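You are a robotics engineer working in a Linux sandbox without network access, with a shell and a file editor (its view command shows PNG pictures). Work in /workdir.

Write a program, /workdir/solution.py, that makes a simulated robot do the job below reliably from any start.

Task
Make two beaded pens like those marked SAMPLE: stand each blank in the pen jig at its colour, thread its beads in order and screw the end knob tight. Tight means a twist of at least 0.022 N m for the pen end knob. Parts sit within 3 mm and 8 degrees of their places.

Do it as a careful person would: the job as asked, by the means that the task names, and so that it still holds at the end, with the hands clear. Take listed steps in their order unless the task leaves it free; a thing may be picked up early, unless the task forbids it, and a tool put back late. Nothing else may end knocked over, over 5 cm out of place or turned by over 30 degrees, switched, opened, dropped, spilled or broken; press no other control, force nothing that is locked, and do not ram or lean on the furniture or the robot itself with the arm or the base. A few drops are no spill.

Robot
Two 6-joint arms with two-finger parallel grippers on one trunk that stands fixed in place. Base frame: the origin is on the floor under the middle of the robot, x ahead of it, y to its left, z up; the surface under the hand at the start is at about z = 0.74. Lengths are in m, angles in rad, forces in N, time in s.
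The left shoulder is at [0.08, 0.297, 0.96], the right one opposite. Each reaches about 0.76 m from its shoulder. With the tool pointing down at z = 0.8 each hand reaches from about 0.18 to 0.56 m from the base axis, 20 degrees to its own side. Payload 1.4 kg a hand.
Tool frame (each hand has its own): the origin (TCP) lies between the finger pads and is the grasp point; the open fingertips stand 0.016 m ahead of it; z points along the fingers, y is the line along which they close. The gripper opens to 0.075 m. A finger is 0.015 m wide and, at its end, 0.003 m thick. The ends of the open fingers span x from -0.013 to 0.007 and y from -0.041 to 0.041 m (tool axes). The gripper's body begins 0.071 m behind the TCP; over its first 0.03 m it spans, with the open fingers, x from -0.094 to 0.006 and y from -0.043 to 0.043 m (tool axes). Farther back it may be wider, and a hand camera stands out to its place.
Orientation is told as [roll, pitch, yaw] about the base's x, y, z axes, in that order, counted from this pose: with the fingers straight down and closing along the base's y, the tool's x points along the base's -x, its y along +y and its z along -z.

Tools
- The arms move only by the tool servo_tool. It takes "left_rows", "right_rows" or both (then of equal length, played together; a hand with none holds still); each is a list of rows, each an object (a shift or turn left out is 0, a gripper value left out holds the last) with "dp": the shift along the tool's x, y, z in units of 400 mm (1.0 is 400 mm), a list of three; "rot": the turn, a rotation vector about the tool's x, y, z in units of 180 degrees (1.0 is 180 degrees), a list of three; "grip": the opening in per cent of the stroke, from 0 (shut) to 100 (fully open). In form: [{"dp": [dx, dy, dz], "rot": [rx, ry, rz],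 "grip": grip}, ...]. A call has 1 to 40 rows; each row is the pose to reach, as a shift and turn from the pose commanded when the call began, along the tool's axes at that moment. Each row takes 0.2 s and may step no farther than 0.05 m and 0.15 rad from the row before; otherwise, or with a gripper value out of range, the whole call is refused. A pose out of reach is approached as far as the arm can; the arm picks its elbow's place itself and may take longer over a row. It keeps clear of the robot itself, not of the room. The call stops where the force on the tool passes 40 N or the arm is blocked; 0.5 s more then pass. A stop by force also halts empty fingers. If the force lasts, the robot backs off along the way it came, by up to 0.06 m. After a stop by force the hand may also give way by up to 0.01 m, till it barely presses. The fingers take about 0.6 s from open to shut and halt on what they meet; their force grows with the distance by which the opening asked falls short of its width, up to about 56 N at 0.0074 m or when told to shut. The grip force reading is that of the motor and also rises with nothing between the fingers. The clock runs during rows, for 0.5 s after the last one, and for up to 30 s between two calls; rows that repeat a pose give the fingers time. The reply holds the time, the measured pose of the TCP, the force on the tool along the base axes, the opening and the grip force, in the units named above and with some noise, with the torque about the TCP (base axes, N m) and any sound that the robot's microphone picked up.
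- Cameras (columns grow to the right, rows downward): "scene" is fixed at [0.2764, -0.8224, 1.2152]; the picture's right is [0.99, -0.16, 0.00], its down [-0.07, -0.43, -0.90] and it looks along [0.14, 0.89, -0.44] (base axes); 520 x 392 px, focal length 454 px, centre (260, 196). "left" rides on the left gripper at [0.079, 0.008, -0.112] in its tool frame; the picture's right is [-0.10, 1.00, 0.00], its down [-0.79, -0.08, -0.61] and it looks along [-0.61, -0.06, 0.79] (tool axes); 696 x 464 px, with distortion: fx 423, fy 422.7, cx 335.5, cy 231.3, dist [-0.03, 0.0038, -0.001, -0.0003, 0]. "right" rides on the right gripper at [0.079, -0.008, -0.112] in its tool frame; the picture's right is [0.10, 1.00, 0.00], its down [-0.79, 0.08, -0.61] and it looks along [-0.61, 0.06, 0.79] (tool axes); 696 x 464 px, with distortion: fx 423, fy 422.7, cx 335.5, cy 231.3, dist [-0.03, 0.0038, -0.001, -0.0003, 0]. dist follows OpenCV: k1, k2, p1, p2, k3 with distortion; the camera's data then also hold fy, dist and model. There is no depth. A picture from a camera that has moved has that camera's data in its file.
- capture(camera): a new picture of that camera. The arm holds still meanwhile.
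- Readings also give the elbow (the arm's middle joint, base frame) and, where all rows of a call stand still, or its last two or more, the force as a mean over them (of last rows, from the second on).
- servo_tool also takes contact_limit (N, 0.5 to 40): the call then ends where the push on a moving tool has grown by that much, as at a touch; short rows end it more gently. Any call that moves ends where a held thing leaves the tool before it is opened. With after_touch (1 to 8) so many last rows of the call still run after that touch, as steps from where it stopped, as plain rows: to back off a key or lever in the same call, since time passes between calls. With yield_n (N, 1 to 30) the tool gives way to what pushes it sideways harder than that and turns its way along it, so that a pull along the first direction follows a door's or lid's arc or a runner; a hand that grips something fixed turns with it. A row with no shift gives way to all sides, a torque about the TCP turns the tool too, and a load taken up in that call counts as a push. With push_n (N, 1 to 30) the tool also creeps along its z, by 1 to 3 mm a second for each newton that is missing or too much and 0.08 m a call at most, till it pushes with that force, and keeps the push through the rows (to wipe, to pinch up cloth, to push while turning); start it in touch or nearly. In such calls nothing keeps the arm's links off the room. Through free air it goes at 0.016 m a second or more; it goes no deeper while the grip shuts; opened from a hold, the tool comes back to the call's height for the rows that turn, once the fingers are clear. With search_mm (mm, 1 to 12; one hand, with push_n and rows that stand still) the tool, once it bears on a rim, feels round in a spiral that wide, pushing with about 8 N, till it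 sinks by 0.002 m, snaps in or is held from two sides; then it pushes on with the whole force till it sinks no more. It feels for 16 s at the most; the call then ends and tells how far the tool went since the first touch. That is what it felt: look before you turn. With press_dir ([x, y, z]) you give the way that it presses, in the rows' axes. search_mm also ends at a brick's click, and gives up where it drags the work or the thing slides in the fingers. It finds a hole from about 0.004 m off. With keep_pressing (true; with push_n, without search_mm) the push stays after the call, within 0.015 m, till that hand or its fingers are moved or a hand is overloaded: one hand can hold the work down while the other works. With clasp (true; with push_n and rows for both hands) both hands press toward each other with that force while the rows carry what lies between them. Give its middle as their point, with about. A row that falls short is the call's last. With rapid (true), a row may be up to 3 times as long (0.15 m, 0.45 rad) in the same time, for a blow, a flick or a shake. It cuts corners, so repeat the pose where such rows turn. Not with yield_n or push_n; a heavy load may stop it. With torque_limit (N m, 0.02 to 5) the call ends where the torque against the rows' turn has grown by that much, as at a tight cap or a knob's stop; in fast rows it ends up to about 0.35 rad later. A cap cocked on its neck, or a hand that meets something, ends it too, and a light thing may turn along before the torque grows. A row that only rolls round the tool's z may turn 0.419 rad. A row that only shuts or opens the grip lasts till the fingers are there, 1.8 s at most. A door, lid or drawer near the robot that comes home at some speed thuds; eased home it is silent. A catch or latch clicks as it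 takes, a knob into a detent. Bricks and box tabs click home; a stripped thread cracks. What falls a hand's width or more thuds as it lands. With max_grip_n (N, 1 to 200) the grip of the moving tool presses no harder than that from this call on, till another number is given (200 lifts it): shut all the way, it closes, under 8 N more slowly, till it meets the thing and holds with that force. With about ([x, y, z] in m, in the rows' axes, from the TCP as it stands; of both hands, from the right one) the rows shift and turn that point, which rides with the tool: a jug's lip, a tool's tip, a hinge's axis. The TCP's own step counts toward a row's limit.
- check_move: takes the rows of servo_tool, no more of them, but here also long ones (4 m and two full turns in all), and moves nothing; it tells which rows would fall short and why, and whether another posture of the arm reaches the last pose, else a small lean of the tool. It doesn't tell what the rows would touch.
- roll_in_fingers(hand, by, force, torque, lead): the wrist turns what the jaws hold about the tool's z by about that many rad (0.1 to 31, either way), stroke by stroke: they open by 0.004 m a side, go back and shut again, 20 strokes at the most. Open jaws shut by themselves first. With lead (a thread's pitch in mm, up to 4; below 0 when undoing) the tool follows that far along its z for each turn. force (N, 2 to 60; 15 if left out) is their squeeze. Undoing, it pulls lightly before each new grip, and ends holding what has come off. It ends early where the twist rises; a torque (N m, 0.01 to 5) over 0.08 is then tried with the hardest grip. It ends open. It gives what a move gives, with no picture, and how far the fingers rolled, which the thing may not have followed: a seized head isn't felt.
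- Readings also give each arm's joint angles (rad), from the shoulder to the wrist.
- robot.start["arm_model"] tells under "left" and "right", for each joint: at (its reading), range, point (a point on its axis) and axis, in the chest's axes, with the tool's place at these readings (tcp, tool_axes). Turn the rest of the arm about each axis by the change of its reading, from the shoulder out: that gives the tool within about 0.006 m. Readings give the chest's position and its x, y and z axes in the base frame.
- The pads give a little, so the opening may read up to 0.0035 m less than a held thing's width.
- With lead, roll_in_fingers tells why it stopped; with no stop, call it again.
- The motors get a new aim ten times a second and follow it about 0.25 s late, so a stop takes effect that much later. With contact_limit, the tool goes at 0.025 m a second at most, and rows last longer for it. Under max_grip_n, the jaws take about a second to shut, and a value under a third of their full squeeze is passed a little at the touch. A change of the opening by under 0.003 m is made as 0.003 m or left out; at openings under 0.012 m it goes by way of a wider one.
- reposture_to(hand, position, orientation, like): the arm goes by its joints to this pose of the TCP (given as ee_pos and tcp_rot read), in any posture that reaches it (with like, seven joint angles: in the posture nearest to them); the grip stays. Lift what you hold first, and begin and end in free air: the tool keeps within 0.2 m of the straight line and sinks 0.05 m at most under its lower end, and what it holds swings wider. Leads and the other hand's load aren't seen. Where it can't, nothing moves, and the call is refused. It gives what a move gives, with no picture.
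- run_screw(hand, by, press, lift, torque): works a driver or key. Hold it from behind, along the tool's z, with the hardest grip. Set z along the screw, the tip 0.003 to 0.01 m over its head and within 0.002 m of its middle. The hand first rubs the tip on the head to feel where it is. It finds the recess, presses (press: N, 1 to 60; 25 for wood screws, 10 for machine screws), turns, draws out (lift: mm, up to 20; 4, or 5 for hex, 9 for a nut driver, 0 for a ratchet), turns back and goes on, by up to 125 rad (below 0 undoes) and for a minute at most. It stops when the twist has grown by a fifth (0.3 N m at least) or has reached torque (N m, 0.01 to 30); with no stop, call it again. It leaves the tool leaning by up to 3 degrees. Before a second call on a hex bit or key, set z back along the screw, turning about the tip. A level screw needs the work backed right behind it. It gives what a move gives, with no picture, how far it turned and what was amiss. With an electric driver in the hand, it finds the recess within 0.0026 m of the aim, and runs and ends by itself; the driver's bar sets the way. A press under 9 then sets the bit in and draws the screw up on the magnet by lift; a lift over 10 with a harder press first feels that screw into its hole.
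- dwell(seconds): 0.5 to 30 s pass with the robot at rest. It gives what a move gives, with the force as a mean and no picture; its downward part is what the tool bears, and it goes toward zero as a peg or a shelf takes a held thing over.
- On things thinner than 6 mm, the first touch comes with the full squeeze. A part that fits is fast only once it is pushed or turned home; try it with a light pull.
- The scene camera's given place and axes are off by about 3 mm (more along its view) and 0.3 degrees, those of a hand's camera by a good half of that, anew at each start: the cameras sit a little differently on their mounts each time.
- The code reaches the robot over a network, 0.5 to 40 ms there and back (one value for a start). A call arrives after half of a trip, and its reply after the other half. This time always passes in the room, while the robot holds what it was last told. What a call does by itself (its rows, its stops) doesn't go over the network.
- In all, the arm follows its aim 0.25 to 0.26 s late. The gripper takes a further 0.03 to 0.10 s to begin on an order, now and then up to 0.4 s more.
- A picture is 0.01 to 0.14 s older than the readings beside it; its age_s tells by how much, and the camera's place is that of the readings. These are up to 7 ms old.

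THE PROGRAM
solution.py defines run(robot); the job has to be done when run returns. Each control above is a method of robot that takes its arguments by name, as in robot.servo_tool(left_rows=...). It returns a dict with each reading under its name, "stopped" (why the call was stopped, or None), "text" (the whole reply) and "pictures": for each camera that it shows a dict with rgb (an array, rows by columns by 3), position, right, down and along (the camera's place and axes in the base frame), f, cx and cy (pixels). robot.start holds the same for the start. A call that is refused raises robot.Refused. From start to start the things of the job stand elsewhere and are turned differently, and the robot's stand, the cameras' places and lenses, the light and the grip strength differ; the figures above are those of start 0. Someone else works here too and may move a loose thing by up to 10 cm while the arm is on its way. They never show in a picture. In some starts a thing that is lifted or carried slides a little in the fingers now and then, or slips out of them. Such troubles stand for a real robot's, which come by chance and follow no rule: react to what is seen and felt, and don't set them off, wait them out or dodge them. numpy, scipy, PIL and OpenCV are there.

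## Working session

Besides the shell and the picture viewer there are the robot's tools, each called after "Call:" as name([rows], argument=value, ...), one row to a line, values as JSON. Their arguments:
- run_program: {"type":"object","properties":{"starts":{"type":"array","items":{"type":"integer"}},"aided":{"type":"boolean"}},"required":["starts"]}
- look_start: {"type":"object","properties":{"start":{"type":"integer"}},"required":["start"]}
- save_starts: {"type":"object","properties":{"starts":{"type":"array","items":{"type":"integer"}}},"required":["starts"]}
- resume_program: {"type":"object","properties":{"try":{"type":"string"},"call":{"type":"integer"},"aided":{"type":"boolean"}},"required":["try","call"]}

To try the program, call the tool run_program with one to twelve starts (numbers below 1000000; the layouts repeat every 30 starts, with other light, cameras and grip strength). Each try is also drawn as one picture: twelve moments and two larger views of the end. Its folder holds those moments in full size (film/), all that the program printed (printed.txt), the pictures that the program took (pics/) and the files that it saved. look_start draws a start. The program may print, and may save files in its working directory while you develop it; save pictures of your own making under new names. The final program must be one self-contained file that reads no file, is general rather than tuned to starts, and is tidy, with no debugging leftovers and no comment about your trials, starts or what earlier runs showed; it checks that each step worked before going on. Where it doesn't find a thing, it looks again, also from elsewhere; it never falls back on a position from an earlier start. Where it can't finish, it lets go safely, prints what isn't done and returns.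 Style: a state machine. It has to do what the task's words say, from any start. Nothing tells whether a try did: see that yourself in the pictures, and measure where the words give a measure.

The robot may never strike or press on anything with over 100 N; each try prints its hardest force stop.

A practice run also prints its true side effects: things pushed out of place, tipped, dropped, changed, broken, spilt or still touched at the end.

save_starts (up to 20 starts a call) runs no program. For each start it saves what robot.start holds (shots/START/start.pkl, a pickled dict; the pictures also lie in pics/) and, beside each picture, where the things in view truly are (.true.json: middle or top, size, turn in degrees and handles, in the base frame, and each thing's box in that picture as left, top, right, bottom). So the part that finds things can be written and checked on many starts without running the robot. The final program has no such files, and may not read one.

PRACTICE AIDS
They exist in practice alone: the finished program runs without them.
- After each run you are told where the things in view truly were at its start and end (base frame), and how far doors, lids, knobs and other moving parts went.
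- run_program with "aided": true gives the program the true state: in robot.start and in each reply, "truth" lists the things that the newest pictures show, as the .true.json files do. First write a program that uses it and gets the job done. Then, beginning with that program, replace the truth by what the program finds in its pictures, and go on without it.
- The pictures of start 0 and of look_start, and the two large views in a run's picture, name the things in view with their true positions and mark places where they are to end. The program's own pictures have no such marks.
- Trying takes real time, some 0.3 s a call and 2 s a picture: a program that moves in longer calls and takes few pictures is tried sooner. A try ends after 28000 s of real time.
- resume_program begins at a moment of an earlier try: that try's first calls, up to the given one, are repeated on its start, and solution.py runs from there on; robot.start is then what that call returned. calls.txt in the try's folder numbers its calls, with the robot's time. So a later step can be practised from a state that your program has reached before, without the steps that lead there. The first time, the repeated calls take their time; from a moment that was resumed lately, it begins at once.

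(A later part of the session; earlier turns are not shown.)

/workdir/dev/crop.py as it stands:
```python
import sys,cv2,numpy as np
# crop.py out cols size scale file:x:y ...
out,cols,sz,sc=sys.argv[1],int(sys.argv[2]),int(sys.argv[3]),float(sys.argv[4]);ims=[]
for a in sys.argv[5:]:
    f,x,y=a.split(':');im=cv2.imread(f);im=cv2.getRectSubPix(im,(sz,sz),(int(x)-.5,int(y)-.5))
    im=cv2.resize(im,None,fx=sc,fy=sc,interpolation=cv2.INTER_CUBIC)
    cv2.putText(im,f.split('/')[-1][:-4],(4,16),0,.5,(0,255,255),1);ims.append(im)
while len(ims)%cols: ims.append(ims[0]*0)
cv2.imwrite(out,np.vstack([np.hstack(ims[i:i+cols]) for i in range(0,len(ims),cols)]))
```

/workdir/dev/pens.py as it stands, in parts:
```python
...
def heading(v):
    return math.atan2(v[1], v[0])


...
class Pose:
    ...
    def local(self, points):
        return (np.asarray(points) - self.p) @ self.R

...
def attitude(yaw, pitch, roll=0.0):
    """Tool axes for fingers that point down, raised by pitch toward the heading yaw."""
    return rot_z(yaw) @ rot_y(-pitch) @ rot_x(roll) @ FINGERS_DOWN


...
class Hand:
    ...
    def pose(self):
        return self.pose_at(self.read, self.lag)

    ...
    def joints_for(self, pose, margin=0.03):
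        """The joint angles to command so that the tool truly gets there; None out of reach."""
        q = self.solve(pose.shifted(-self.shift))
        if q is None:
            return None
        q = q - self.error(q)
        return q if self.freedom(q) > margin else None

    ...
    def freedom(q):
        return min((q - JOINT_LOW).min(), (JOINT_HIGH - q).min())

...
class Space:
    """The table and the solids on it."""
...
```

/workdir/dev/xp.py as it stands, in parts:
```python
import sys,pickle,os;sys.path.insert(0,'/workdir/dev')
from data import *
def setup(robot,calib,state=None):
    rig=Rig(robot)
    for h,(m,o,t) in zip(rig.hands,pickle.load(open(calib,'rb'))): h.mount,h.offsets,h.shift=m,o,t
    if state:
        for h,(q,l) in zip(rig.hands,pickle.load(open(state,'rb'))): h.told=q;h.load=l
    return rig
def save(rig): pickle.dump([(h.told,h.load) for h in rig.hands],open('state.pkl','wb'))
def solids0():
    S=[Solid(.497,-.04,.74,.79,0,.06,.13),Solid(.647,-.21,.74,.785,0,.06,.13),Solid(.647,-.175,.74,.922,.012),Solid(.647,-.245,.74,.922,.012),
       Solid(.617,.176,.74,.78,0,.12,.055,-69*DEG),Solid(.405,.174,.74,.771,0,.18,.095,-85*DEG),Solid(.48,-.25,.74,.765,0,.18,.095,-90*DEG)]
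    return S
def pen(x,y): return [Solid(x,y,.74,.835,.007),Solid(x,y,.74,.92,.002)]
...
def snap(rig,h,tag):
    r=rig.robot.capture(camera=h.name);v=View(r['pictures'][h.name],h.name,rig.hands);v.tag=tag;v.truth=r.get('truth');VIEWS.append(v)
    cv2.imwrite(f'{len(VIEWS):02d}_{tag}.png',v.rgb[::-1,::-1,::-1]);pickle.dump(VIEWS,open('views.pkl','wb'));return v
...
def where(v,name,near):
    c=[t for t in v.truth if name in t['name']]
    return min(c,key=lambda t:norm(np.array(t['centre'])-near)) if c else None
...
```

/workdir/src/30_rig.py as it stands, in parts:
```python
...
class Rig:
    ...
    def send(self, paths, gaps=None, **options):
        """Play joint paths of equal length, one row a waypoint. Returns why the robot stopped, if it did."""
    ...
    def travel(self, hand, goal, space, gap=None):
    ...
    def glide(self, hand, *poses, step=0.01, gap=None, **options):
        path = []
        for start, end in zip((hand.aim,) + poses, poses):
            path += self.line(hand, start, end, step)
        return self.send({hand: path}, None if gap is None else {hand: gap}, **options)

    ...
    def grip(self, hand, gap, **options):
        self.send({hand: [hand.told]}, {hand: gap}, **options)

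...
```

Call:
resume_program(try="015_start0", call=243, aided=true)

```text
start 0: the program ran to its end; ended at 391 s after 116 calls; force stops 0; side effects: pen end0 is still touched; picture: runs/016_start0/film.png
truly, at the start (base frame, m): pink pen blank middle [0.628, 0.148, 0.827], turned -69.0 degrees; cream ball bead middle [0.507, -0.273, 0.756], turned -90.0 degrees; gold spacer bead middle [0.331, -0.286, 0.744], turned -99.0 degrees; red book bead middle [0.427, 0.199, 0.759], turned -85.0 degrees; gold spacer bead middle [0.435, -0.091, 0.744], turned 151.0 degrees; pink ball bead middle [0.433, 0.034, 0.748], turned 176.0 degrees; teal pen blank middle [0.606, 0.204, 0.827], turned -69.0 degrees; purple cube bead middle [0.431, 0.153, 0.755], turned -85.0 degrees; yellow daisy bead middle [0.397, -0.357, 0.745], turned 22.0 degrees; white barrel bead middle [0.39, -0.192, 0.75], turned 99.0 degrees; gold spacer bead middle [0.447, -0.168, 0.752], turned 131.0 degrees; green ball bead middle [0.623, 0.038, 0.748], turned 132.0 degrees; pen end knob middle [0.423, 0.244, 0.756], turned -85.0 degrees; pen end knob middle [0.383, 0.149, 0.756], turned -85.0 degrees; blue ball bead middle [0.375, 0.24, 0.756], turned -85.0 degrees; bead board middle [0.405, 0.174, 0.746], turned -85.0 degrees
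truly, at the end (base frame, m): pink pen blank middle [0.497, -0.004, 0.828], turned -79.0 degrees; cream ball bead middle [0.497, -0.004, 0.842], turned -59.0 degrees; gold spacer bead middle [0.496, -0.004, 0.854], turned -48.0 degrees; red book bead middle [0.496, -0.002, 0.869], turned -107.0 degrees; gold spacer bead middle [0.495, -0.003, 0.884], turned 178.0 degrees; pink ball bead middle [0.495, -0.002, 0.896], turned -164.0 degrees; teal pen blank middle [0.605, 0.205, 0.827], turned -71.0 degrees; purple cube bead middle [0.429, 0.153, 0.755], turned -85.0 degrees; yellow daisy bead middle [0.397, -0.357, 0.745], turned 22.0 degrees; white barrel bead middle [0.39, -0.192, 0.75], turned 99.0 degrees; gold spacer bead middle [0.447, -0.168, 0.752], turned 131.0 degrees; green ball bead middle [0.623, 0.038, 0.748], turned 132.0 degrees; pen end knob middle [0.495, -0.002, 0.916], turned -114.0 degrees; pen end knob middle [0.382, 0.148, 0.756], turned -84.0 degrees; bead board middle [0.403, 0.173, 0.746], turned -84.0 degrees; pen blank holder middle [0.614, 0.177, 0.76], turned -71.0 degrees
  3.8  -1.57] [-0.24  0.3  -0.49  1.28  0.58  0.78]
   settle [-0.15  1.34 -2.36] [-0.08  0.35 -0.23  0.38 -0.03  0.19]
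   settle [ 0.43  0.92 -2.96] [-0.1   0.3   0.07 -0.09 -0.13 -0.18]
   settle [ 1.17  0.87 -0.71] [-0.05 -0.06  0.32 -0.46 -0.01 -0.21]
   settle [-0.22  1.77  0.25] [-0.04 -0.19  0.23  0.07 -0.02 -0.2 ]
   settle [-0.29  0.71  1.12] [ 0.09 -0.15 -0.02  0.18  0.03 -0.11]
pink ball hover [-0.65  0.44  4.12] dip [-3.91  0.81 -0.4 ] [0.496, -0.002, 0.918] 1 [([0.498, -0.005, 0.828], 0, -79.0, [0.746, 0.91])]
   settle [-2.18  2.83 -2.35] [-0.16  0.21 -0.15  0.95  0.3   0.61]
   settle [-0.97  1.82 -4.05] [-0.21  0.41 -0.03  0.41  0.05  0.19]
   settle [0.62 0.5  1.63] [-0.06  0.12 -0.58  0.49 -0.1  -0.15]
   settle [-0.06  1.66 -3.3 ] [ 0.04 -0.19  1.04 -0.81  0.19 -0.12]
   settle [0.71 0.75 1.31] [ 0.02 -0.18  0.06 -0.1   0.08 -0.14]
   settle [ 0.41  0.74 -0.08] [ 0.06 -0.17  0.35 -0.34  0.09 -0.11]
pink ball hover [-0.07  0.87  2.92] dip [-4.9   1.39 -7.06] [0.496, -0.001, 0.912] 1 [([0.497, -0.004, 0.828], 2, -79.0, [0.746, 0.91])]
   settle [-6.77  5.59  0.88] [-0.61 -1.24  1.06  0.9   0.44 -0.19]
   settle [0.13 2.32 1.54] [-0.16 -0.38 -0.06  0.46  0.23  0.13]
   settle [ 0.05  1.51 -0.38] [-0.12  0.06  0.08 -0.18 -0.01 -0.06]
   settle [-1.5  -0.79  0.04] [ 0.32 -0.2   0.24  0.02  0.11  0.11]
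   settle [-0.72 -0.81 -0.34] [ 0.08 -0.02  0.24 -0.33  0.07  0.  ]
 miss [-0.43  0.46  2.38]
grip pos [418.8  244.92 765.62] err [-5.04  5.11  4.27] F [-0.8, 0.0, 3.5] T [0.05, 0.11, 0.03] gap 0.0132 16.5  
   settle [-1.83  4.33 -0.67] [-0.24 -0.22  0.12  0.93  0.53  0.81]
   settle [ 0.73  1.86 -0.19] [-0.08  0.1  -0.23  0.36  0.08 -0.1 ]
   settle [1.15 0.71 1.16] [ 0.04  0.04 -0.3   0.18  0.16 -0.1 ]
   settle [ 0.94  0.43 -0.87] [-0.11  0.14 -0.02 -0.16  0.03 -0.12]
   settle [-0.6   0.57 -1.99] [-0.06  0.09  0.21 -0.07 -0.21 -0.02]
   settle [-0.28  0.32  0.65] [-0.06  0.01 -0.23  0.37 -0.19  0.07]
knob hover [-0.44  0.07  3.65] dip [-2.87  0.79 -2.79] [0.495, -0.002, 0.916] 2 [([0.497, -0.004, 0.828], 2, -79.0, [0.746, 0.91])]
knob pos [494.52   0.58 924.12] err [-0.79  1.58  3.04] F [-5.4, 2.9, 0.2] T [-0.01, -0.04, -0.03] gap 0.0132 16.1  
86
right_grip_force: 0.1
right_joint angles: [-0.129, -0.257, 0.0, 1.937, 1.162, 1.538, -0.12]
right_elbow: [0.0129, -0.2941, 1.2151]
left joints allow a turn about the tool's z of: [2.094, -1.92]
chest position: [0.0001, -0.0001, 0.96]
chest axes: [[1.0, 0.0, 0.0], [0.0, 1.0, 0.0], [0.0, 0.0, 1.0]]
```

```bash
cd /workdir/runs/016_start0; head -36 printed.txt | cut -c1-170; tail -1 calls.txt; ls *_*.png | tail -8 | tr '\n' ' '; rm ../../tmp/a.png; L=($(ls [0-9]*_*.png | tail -8)); python ../../dev/crop.py ../../tmp/a.png 4 150 3 ${L[0]}:352:370 ${L[1]}:352:330 ${L[2]}:352:270 ${L[3]}:352:270 ${L[4]}:352:300 ${L[5]}:352:290 ${L[6]}:352:290 ${L[7]}:340:340
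```

```text
   settle [ 0.6 -0.4  5.9] [-0.14 -0.7  -0.55  1.37  0.15 -0.04]
   settle [ 0.68 -0.31  2.32] [ 0.09 -0.3  -0.14  0.33  0.2   0.04]
 miss [0.34 0.46 2.69]
grip pos [432.72 -90.3  758.47] err [ 2.32  1.07 10.01] F [-0.2, -0.4, 2.0] T [0.01, 0.05, -0.02] gap 0.0146 16.4  
   settle [-1.17  1.49  1.61] [ 0.15  0.83 -1.97  1.64  0.32  0.45]
   settle [-1.91  0.94 -2.19] [ 0.16  0.25 -0.05  0.25  0.21  0.01]
   settle [0.4  0.5  1.12] [-0.14  0.13 -0.46  0.22 -0.14 -0.02]
   settle [-0.56 -0.84 -1.38] [-0.2  -0.16  0.57 -0.28 -0.15 -0.06]
   settle [ 0.02 -0.6  -0.11] [-0.03  0.02 -0.04  0.1  -0.09  0.01]
gold hover [-0.34 -0.48  2.89] dip [ 0.07 -0.88  8.37] [0.5, -0.006, 0.922] 1 [([0.498, -0.005, 0.828], 0, -79.0, [0.746, 0.91])]
   settle [ 0.31 -1.01  1.07] [ 0.03  1.16 -2.51  2.12  0.1  -0.1 ]
   settle [ 0.12 -1.05 -1.72] [-0.   -0.24  0.81 -0.59  0.09 -0.04]
   settle [ 0.28 -0.9   1.7 ] [-0.06 -0.3   0.19 -0.08  0.09  0.01]
   settle [ 0.78 -0.59  2.88] [-0.01 -0.06 -0.51  0.37  0.11  0.03]
   settle [-0.35 -1.19 -1.39] [0.01 0.1  0.06 0.16 0.09 0.14]
   settle [ 1.02 -0.46  0.33] [ 0.02  0.23 -0.49  0.25  0.15  0.15]
   settle [ 0.12 -0.7  -0.04] [-0.01  0.04 -0.09  0.13  0.04  0.13]
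gold hover [-0.31 -0.64  2.96] dip [-0.76 -0.9   5.73] [0.498, -0.006, 0.92] 1 [([0.498, -0.005, 0.828], 0, -79.0, [0.746, 0.91])]
   settle [ 0.55  0.33 -0.37] [ 0.19  1.63 -3.05  2.28  0.33  0.09]
   settle [-1.29 -0.45  1.22] [-0.05 -0.61  0.84 -0.36  0.12  0.07]
   settle [0.51 0.8  1.74] [-0.04 -0.09 -0.16 -0.08  0.12  0.11]
   settle [-1.03 -0.34 -1.86] [-0.05  0.22 -0.08  0.28  0.15  0.1 ]
   settle [-0.16  0.3  -0.39] [ 0.09  0.48 -0.84  0.66  0.14  0.11]
gold hover [-0.04  0.32  2.61] dip [ 0.24 -0.21  7.71] [0.499, -0.004, 0.922] 4 [([0.498, -0.005, 0.828], 0, -79.0, [0.746, 0.91])]
   settle [-0.07 -0.27  0.29] [ 0.17  0.7  -1.42  1.2   0.31  0.08]
gold hover [-0.32 -0.24  3.29] dip [-0.35  0.26  5.4 ] [0.498, -0.005, 0.919] 3 [([0.498, -0.005, 0.828], 0, -79.0, [0.746, 0.91])]
   settle [-2.93  4.81  1.63] [-0.12 -0.69  0.41  1.13  0.36  0.85]
   settle [-0.32  1.4  -1.05] [ 0.09  0.05  0.15 -0.06  0.29  0.16]
   settle [-0.78  0.81  0.93] [-0.13 -0.36  0.43 -0.2  -0.03 -0.04]
 miss [-1.75  2.34  3.14]
grip pos [433.03  34.46 757.99] err [0.05 1.92 5.12] F [1.8, -0.8, 0.5] T [-0.04, 0.03, 0.01] gap 0.0168 16.6  
   settle [-1.48  3.8  -1.57] [-0.24  0.3  -0.49  1.28  0.58  0.78]
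   settle [-0.15  1.34 -2.36] [-0.08  0.35 -0.23  0.38 -0.03  0.19]
   settle [ 0.43  0.92 -2.96] [-0.1   0.3   0.07 -0.09 -0.13 -0.18]
   settle [ 1.17  0.87 -0.71] [-0.05 -0.06  0.32 -0.46 -0.01 -0.21]
   settle [-0.22  1.77  0.25] [-0.04 -0.19  0.23  0.07 -0.02 -0.2 ]
359 391.0 s capture
27_above.png 28_near.png 29_at.png 30_lifted.png 31_own.png 32_hover.png 33_down.png 34_side.png 
```

View /workdir/tmp/a.png

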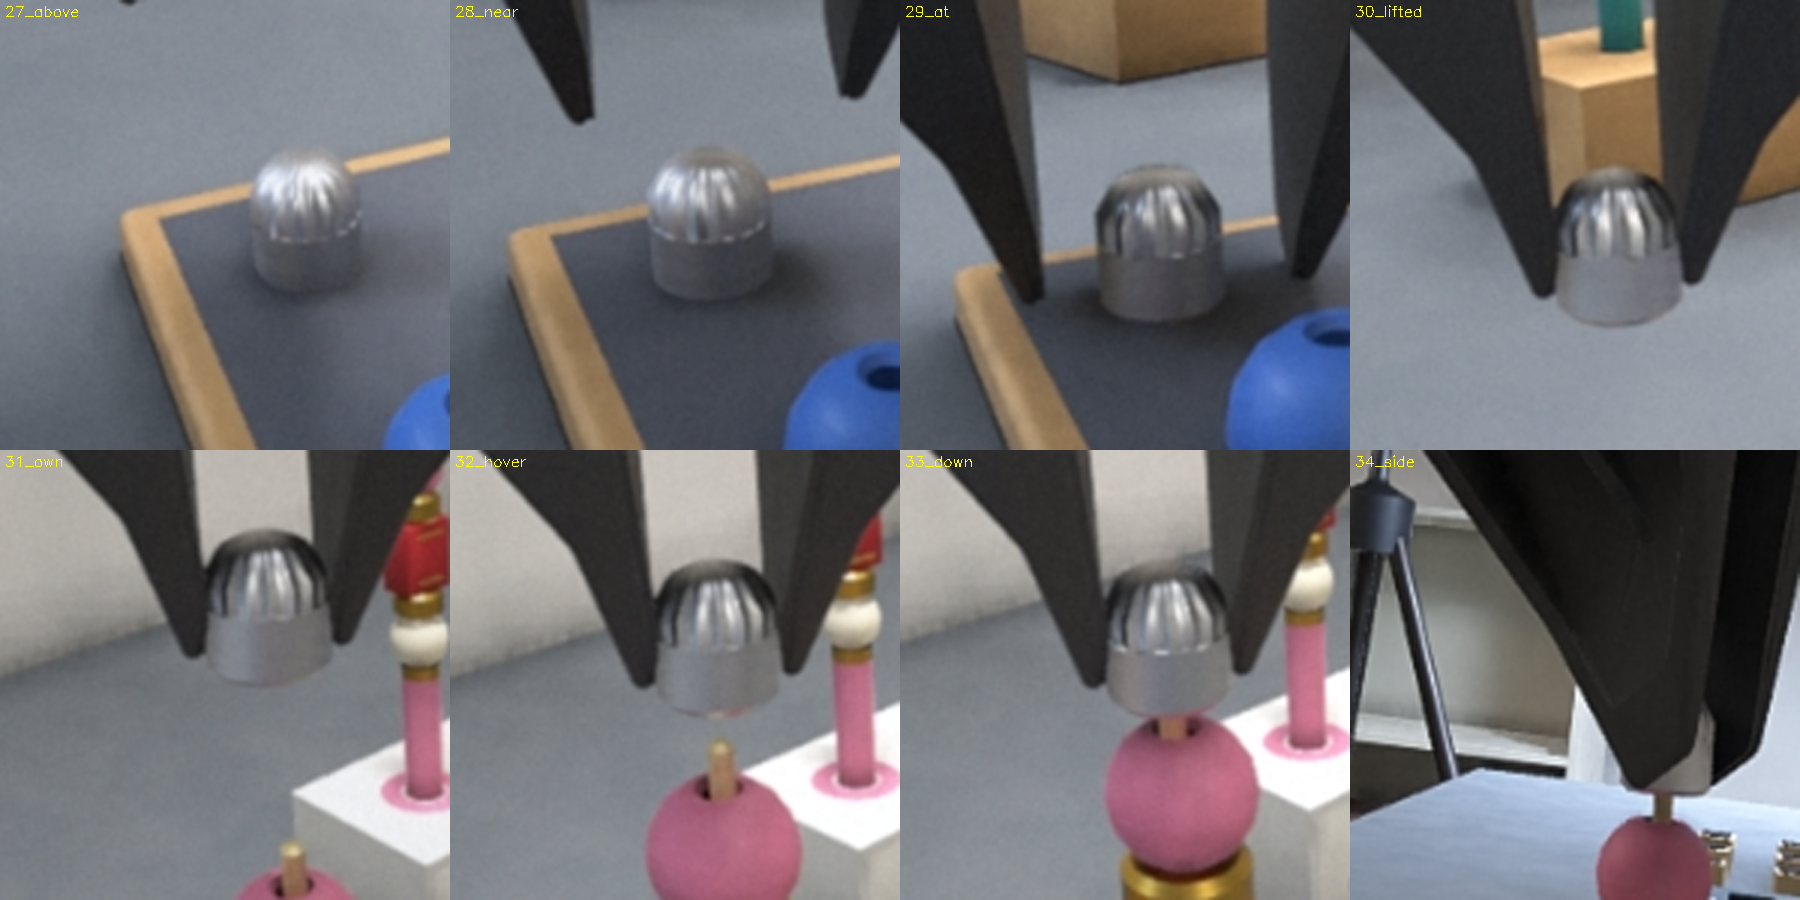

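```bash
cd /workdir; cat > solution.py <<'E'
import sys;sys.path.insert(0,'/workdir/dev')
from xp import *
def run(robot):
    rig=setup(robot,'/workdir/runs/010_start0/calib.pkl','/workdir/runs/016_start0/state.pkl');L,R=rig.hands
    space=Space(solids0()+pen(.606,.204));tip=np.array([.497,-.005,.910])
    rig.travel(R,R.rest,space)
    def rep(tag,pic=True):
        r=rig.reply;v=snap(rig,L,tag);k=where(v,'knob',tip);b=where(v,'pink pen',tip);p=where(v,'pink ball',tip)
        print(tag,'yaw %.1f'%(heading(L.pose.R[:,2])/DEG),'F',r['left_contact_force'],'T',r['left_wrist_torque'],'gap',L.gap,'knob',k and(k['centre'],k['tilt'],k['yaw']),'blank',b and(b['tilt'],b['yaw']),'ball',p and p['yaw'],r['stopped'] or '',[l for l in r['text'].split('\n') if 'sound' in l or 'heard' in l])
        return k
    k=rep('start');loc=L.pose.local(k['centre']);c=np.array([.497,-.005,.9145])
    def P(yaw,dz=0): A=attitude(yaw*DEG,38*DEG);return Pose(c+dz*UP-A@loc,A)
    print([(y,None if L.joints_for(P(y)) is None else round(L.freedom(L.joints_for(P(y))),2)) for y in range(-130,60,10)])
    def arc(a,b,dz=0,step=6): 
        n=int(abs(b-a)/step)+1;return rig.send({L:[L.joints_for(P(y,dz),0) for y in np.linspace(a,b,n+1)]})
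    arc(-35,-55,-.002);rep('turn');arc(-55,-75,-.002);rep('turn')
    for s in range(5):
        rig.grip(L,.028);rep('open');arc(-75,5,.002);rep('back');rig.glide(L,P(5,-.001));rig.grip(L,0,max_grip_n=20);rep('shut');arc(5,-35,-.002);rep('half');arc(-35,-75,-.002);k=rep('turn')
    save(rig)
E
```

```text
(no output)
```

Call:
resume_program(try="016_start0", call=359, aided=true)

```text
start 0: the program ran to its end; ended at 459 s after 61 calls; force stops 0; side effects: type e1 was pushed out of place; pen blank pink is still touched; picture: runs/017_start0/film.png
truly, at the start (base frame, m): pink pen blank middle [0.628, 0.148, 0.827], turned -69.0 degrees; cream ball bead middle [0.507, -0.273, 0.756], turned -90.0 degrees; gold spacer bead middle [0.331, -0.286, 0.744], turned -99.0 degrees; red book bead middle [0.427, 0.199, 0.759], turned -85.0 degrees; gold spacer bead middle [0.435, -0.091, 0.744], turned 151.0 degrees; pink ball bead middle [0.433, 0.034, 0.748], turned 176.0 degrees; teal pen blank middle [0.606, 0.204, 0.827], turned -69.0 degrees; purple cube bead middle [0.431, 0.153, 0.755], turned -85.0 degrees; yellow daisy bead middle [0.397, -0.357, 0.745], turned 22.0 degrees; white barrel bead middle [0.39, -0.192, 0.75], turned 99.0 degrees; gold spacer bead middle [0.447, -0.168, 0.752], turned 131.0 degrees; green ball bead middle [0.623, 0.038, 0.748], turned 132.0 degrees; pen end knob middle [0.423, 0.244, 0.756], turned -85.0 degrees; pen end knob middle [0.383, 0.149, 0.756], turned -85.0 degrees; blue ball bead middle [0.375, 0.24, 0.756], turned -85.0 degrees; bead board middle [0.405, 0.174, 0.746], turned -85.0 degrees
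truly, at the end (base frame, m): pink pen blank middle [0.498, -0.004, 0.828], turned -115.0 degrees; cream ball bead middle [0.498, -0.003, 0.842], turned -113.0 degrees; gold spacer bead middle [0.498, -0.004, 0.854], turned -102.0 degrees; red book bead middle [0.498, -0.003, 0.869], turned -161.0 degrees; gold spacer bead middle [0.498, -0.003, 0.884], turned 121.0 degrees; teal pen blank middle [0.605, 0.205, 0.827], turned -71.0 degrees; purple cube bead middle [0.429, 0.153, 0.755], turned -84.0 degrees; yellow daisy bead middle [0.397, -0.357, 0.745], turned 22.0 degrees; white barrel bead middle [0.39, -0.192, 0.75], turned 99.0 degrees; gold spacer bead middle [0.447, -0.168, 0.752], turned 131.0 degrees; green ball bead middle [0.623, 0.038, 0.748], turned 132.0 degrees; pen end knob middle [0.333, -0.013, 0.747], turned -114.0 degrees; pen end knob middle [0.381, 0.148, 0.756], turned -84.0 degrees; bead board middle [0.402, 0.173, 0.746], turned -84.0 degrees; pen blank holder middle [0.614, 0.177, 0.76], turned -71.0 degrees; bead board middle [0.482, -0.25, 0.746], turned -90.0 degrees
.2] T [0.03, 0.02, 0.02] gap 0.0018 knob ([0.333, -0.013, 0.747], 90, -114.0) blank (1, -161.0) ball -24.0  []
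half yaw -34.4 F [4.0, -3.8, 1.4] T [0.04, 0.1, 0.03] gap 0.0018 knob ([0.333, -0.013, 0.747], 90, -114.0) blank (1, 159.0) ball -24.0  []
turn yaw -74.7 F [-8.6, 3.1, -0.3] T [-0.05, -0.12, 0.08] gap 0.0018 knob ([0.333, -0.013, 0.747], 90, -114.0) blank (0, 119.0) ball -24.0  []
open yaw -74.6 F [1.5, -1.2, 0.0] T [0.03, 0.03, -0.02] gap 0.0278 knob ([0.333, -0.013, 0.747], 90, -114.0) blank (0, 119.0) ball -24.0  []
back yaw 6.3 F [-4.0, 3.3, -1.7] T [-0.03, -0.03, -0.06] gap 0.0278 knob ([0.333, -0.013, 0.747], 90, -114.0) blank (0, 119.0) ball -24.0  []
shut yaw 5.7 F [-1.1, 1.3, -0.8] T [-0.04, -0.02, 0.0] gap 0.0016 knob ([0.333, -0.013, 0.747], 90, -114.0) blank (2, 122.0) ball -24.0  []
half yaw -33.9 F [0.3, 0.1, 0.1] T [0.01, 0.0, 0.04] gap 0.0016 knob ([0.333, -0.013, 0.747], 90, -114.0) blank (1, 83.0) ball -24.0  []
turn yaw -74.7 F [7.6, -5.8, 1.5] T [0.01, 0.06, 0.06] gap 0.0018 knob ([0.333, -0.013, 0.747], 90, -114.0) blank (0, 42.0) ball -24.0  []
open yaw -74.9 F [-1.3, 0.7, -0.5] T [-0.04, 0.02, 0.01] gap 0.0276 knob ([0.333, -0.013, 0.747], 90, -114.0) blank (1, 43.0) ball -24.0  []
back yaw 6.7 F [-7.4, 8.6, -2.9] T [-0.11, -0.04, 0.0] gap 0.0276 knob ([0.333, -0.013, 0.747], 90, -114.0) blank (1, 43.0) ball -24.0  []
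shut yaw 5.5 F [-2.9, 2.9, -0.3] T [-0.08, -0.02, -0.01] gap 0.0018 knob ([0.333, -0.013, 0.747], 90, -114.0) blank (2, 42.0) ball -24.0  []
half yaw -34.5 F [2.9, -2.1, 1.0] T [-0.01, 0.01, 0.03] gap 0.0018 knob ([0.333, -0.013, 0.747], 90, -114.0) blank (1, 2.0) ball -24.0  []
turn yaw -74.1 F [5.7, -3.7, 2.1] T [0.11, 0.05, 0.1] gap 0.0018 knob ([0.333, -0.013, 0.747], 90, -114.0) blank (1, -38.0) ball -24.0  []
open yaw -74.2 F [-1.6, 0.4, -0.2] T [0.0, -0.06, 0.02] gap 0.0278 knob ([0.333, -0.013, 0.747], 90, -114.0) blank (0, -38.0) ball -24.0  []
back yaw 6.4 F [-3.6, 3.6, -0.9] T [-0.05, -0.02, -0.08] gap 0.0278 knob ([0.333, -0.013, 0.747], 90, -114.0) blank (0, -38.0) ball -24.0  []
shut yaw 6.1 F [-2.9, 1.3, 0.1] T [-0.02, -0.05, 0.01] gap 0.0012 knob ([0.333, -0.013, 0.747], 90, -114.0) blank (2, -36.0) ball -24.0  []
half yaw -34.6 F [-6.2, 3.5, -1.2] T [-0.05, -0.11, 0.08] gap 0.0016 knob ([0.333, -0.013, 0.747], 90, -114.0) blank (1, -76.0) ball -24.0  []
turn yaw -74.4 F [3.7, -2.1, 0.1] T [-0.02, -0.03, 0.01] gap 0.0018 knob ([0.333, -0.013, 0.747], 90, -114.0) blank (1, -115.0) ball -24.0  []
```

```bash
cd /workdir; head -16 runs/017_start0/printed.txt | cut -c1-220
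```

```text
start yaw -34.6 F [-1.3, -0.2, 0.1] T [0.02, 0.02, 0.02] gap 0.0132 knob ([0.493, 0.001, 0.911], 2, -113.0) blank (2, -79.0) ball -24.0  []
[(-130, None), (-120, None), (-110, None), (-100, np.float64(0.31)), (-90, np.float64(0.55)), (-80, np.float64(0.73)), (-70, np.float64(0.87)), (-60, np.float64(0.97)), (-50, np.float64(1.04)), (-40, np.float64(1.07)), (
turn yaw -54.2 F [-4.1, 1.8, -0.8] T [-0.02, -0.05, 0.05] gap 0.0132 knob ([0.496, 0.0, 0.91], 1, -133.0) blank (2, -79.0) ball -24.0  []
turn yaw -74.8 F [-7.7, 4.0, -2.1] T [0.02, -0.04, 0.05] gap 0.0132 knob ([0.495, -0.001, 0.91], 1, -153.0) blank (2, -79.0) ball -24.0  []
open yaw -74.8 F [0.1, -0.1, -0.4] T [0.0, 0.03, 0.04] gap 0.0282 knob ([0.481, 0.034, 0.789], 57, 162.0) blank (2, -79.0) ball -24.0  ['heard: thud']
back yaw 6.1 F [-1.8, 1.8, -0.7] T [-0.08, -0.05, -0.03] gap 0.0282 knob ([0.333, -0.013, 0.747], 90, -114.0) blank (2, -79.0) ball -24.0  []
shut yaw 5.4 F [2.0, -1.4, 0.2] T [-0.1, 0.06, 0.01] gap 0.0018 knob ([0.333, -0.013, 0.747], 90, -114.0) blank (2, -80.0) ball -24.0  []
half yaw -34.4 F [2.4, -1.5, 1.2] T [0.07, 0.06, 0.07] gap 0.0018 knob ([0.333, -0.013, 0.747], 90, -114.0) blank (1, -120.0) ball -24.0  []
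turn yaw -74.7 F [-6.9, 2.4, -0.2] T [-0.02, -0.07, 0.02] gap 0.0018 knob ([0.333, -0.013, 0.747], 90, -114.0) blank (1, -160.0) ball -24.0  []
open yaw -74.9 F [-2.6, 1.4, -0.5] T [-0.01, -0.06, 0.03] gap 0.0278 knob ([0.333, -0.013, 0.747], 90, -114.0) blank (1, -159.0) ball -24.0  []
back yaw 6.2 F [-3.4, 4.0, -1.8] T [-0.03, 0.0, -0.03] gap 0.0278 knob ([0.333, -0.013, 0.747], 90, -114.0) blank (1, -159.0) ball -24.0  []
shut yaw 5.7 F [0.9, -0.4, -0.2] T [0.03, 0.02, 0.02] gap 0.0018 knob ([0.333, -0.013, 0.747], 90, -114.0) blank (1, -161.0) ball -24.0  []
half yaw -34.4 F [4.0, -3.8, 1.4] T [0.04, 0.1, 0.03] gap 0.0018 knob ([0.333, -0.013, 0.747], 90, -114.0) blank (1, 159.0) ball -24.0  []
turn yaw -74.7 F [-8.6, 3.1, -0.3] T [-0.05, -0.12, 0.08] gap 0.0018 knob ([0.333, -0.013, 0.747], 90, -114.0) blank (0, 119.0) ball -24.0  []
open yaw -74.6 F [1.5, -1.2, 0.0] T [0.03, 0.03, -0.02] gap 0.0278 knob ([0.333, -0.013, 0.747], 90, -114.0) blank (0, 119.0) ball -24.0  []
back yaw 6.3 F [-4.0, 3.3, -1.7] T [-0.03, -0.03, -0.06] gap 0.0278 knob ([0.333, -0.013, 0.747], 90, -114.0) blank (0, 119.0) ball -24.0  []
```

```bash
cd /workdir && ls && ls src dev runs runs/017_start0 && wc -l src/* dev/*.py && cat solution.py
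```

```text
dev
pics
runs
shots
solution.py
src
start0
tmp
dev:
__pycache__
base.py
build.sh
crop.py
data.py
kfit.py
mont.py
pens.py
sfm.py
xp.py

runs:
002_start1
004_start0
005_start0
005_start1
005_start8
006_start0
006_start1
007_start0
007_start1
008_start0
009_start0
010_start0
011_start1
011_start10
011_start11
011_start16
011_start17
011_start18
011_start2
011_start22
011_start28
011_start5
011_start8
012_start0
013_start0
014_start0
015_start0
016_start0
017_start0

runs/017_start0:
01_start.png
02_turn.png
03_turn.png
04_open.png
05_back.png
06_shut.png
07_half.png
08_turn.png
09_open.png
10_back.png
11_shut.png
12_half.png
13_turn.png
14_open.png
15_back.png
16_shut.png
17_half.png
18_turn.png
19_open.png
20_back.png
21_shut.png
22_half.png
23_turn.png
24_open.png
25_back.png
26_shut.png
27_half.png
28_turn.png
calls.txt
film
film.png
pics
printed.txt
solution.py
state.pkl
views.pkl

src:
00_head.py
10_geom.py
20_arm.py
30_rig.py
40_calib.py
   27 src/00_head.py
  100 src/10_geom.py
  189 src/20_arm.py
  271 src/30_rig.py
  117 src/40_calib.py
   66 dev/base.py
    9 dev/crop.py
   41 dev/data.py
   41 dev/kfit.py
   10 dev/mont.py
  704 dev/pens.py
   79 dev/sfm.py
  100 dev/xp.py
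 1754 total
import sys;sys.path.insert(0,'/workdir/dev')
from xp import *
def run(robot):
    rig=setup(robot,'/workdir/runs/010_start0/calib.pkl','/workdir/runs/016_start0/state.pkl');L,R=rig.hands
    space=Space(solids0()+pen(.606,.204));tip=np.array([.497,-.005,.910])
    rig.travel(R,R.rest,space)
    def rep(tag,pic=True):
        r=rig.reply;v=snap(rig,L,tag);k=where(v,'knob',tip);b=where(v,'pink pen',tip);p=where(v,'pink ball',tip)
        print(tag,'yaw %.1f'%(heading(L.pose.R[:,2])/DEG),'F',r['left_contact_force'],'T',r['left_wrist_torque'],'gap',L.gap,'knob',k and(k['centre'],k['tilt'],k['yaw']),'blank',b and(b['tilt'],b['yaw']),'ball',p and p['yaw'],r['stopped'] or '',[l for l in r['text'].split('\n') if 'sound' in l or 'heard' in l])
        return k
    k=rep('start');loc=L.pose.local(k['centre']);c=np.array([.497,-.005,.9145])
    def P(yaw,dz=0): A=attitude(yaw*DEG,38*DEG);return Pose(c+dz*UP-A@loc,A)
    print([(y,None if L.joints_for(P(y)) is None else round(L.freedom(L.joints_for(P(y))),2)) for y in range(-130,60,10)])
    def arc(a,b,dz=0,step=6): 
        n=int(abs(b-a)/step)+1;return rig.send({L:[L.joints_for(P(y,dz),0) for y in np.linspace(a,b,n+1)]})
    arc(-35,-55,-.002);rep('turn');arc(-55,-75,-.002);rep('turn')
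    for s in range(5):
        rig.grip(L,.028);rep('open');arc(-75,5,.002);rep('back');rig.glide(L,P(5,-.001));rig.grip(L,0,max_grip_n=20);rep('shut');arc(5,-35,-.002);rep('half');arc(-35,-75,-.002);k=rep('turn')
    save(rig)
```

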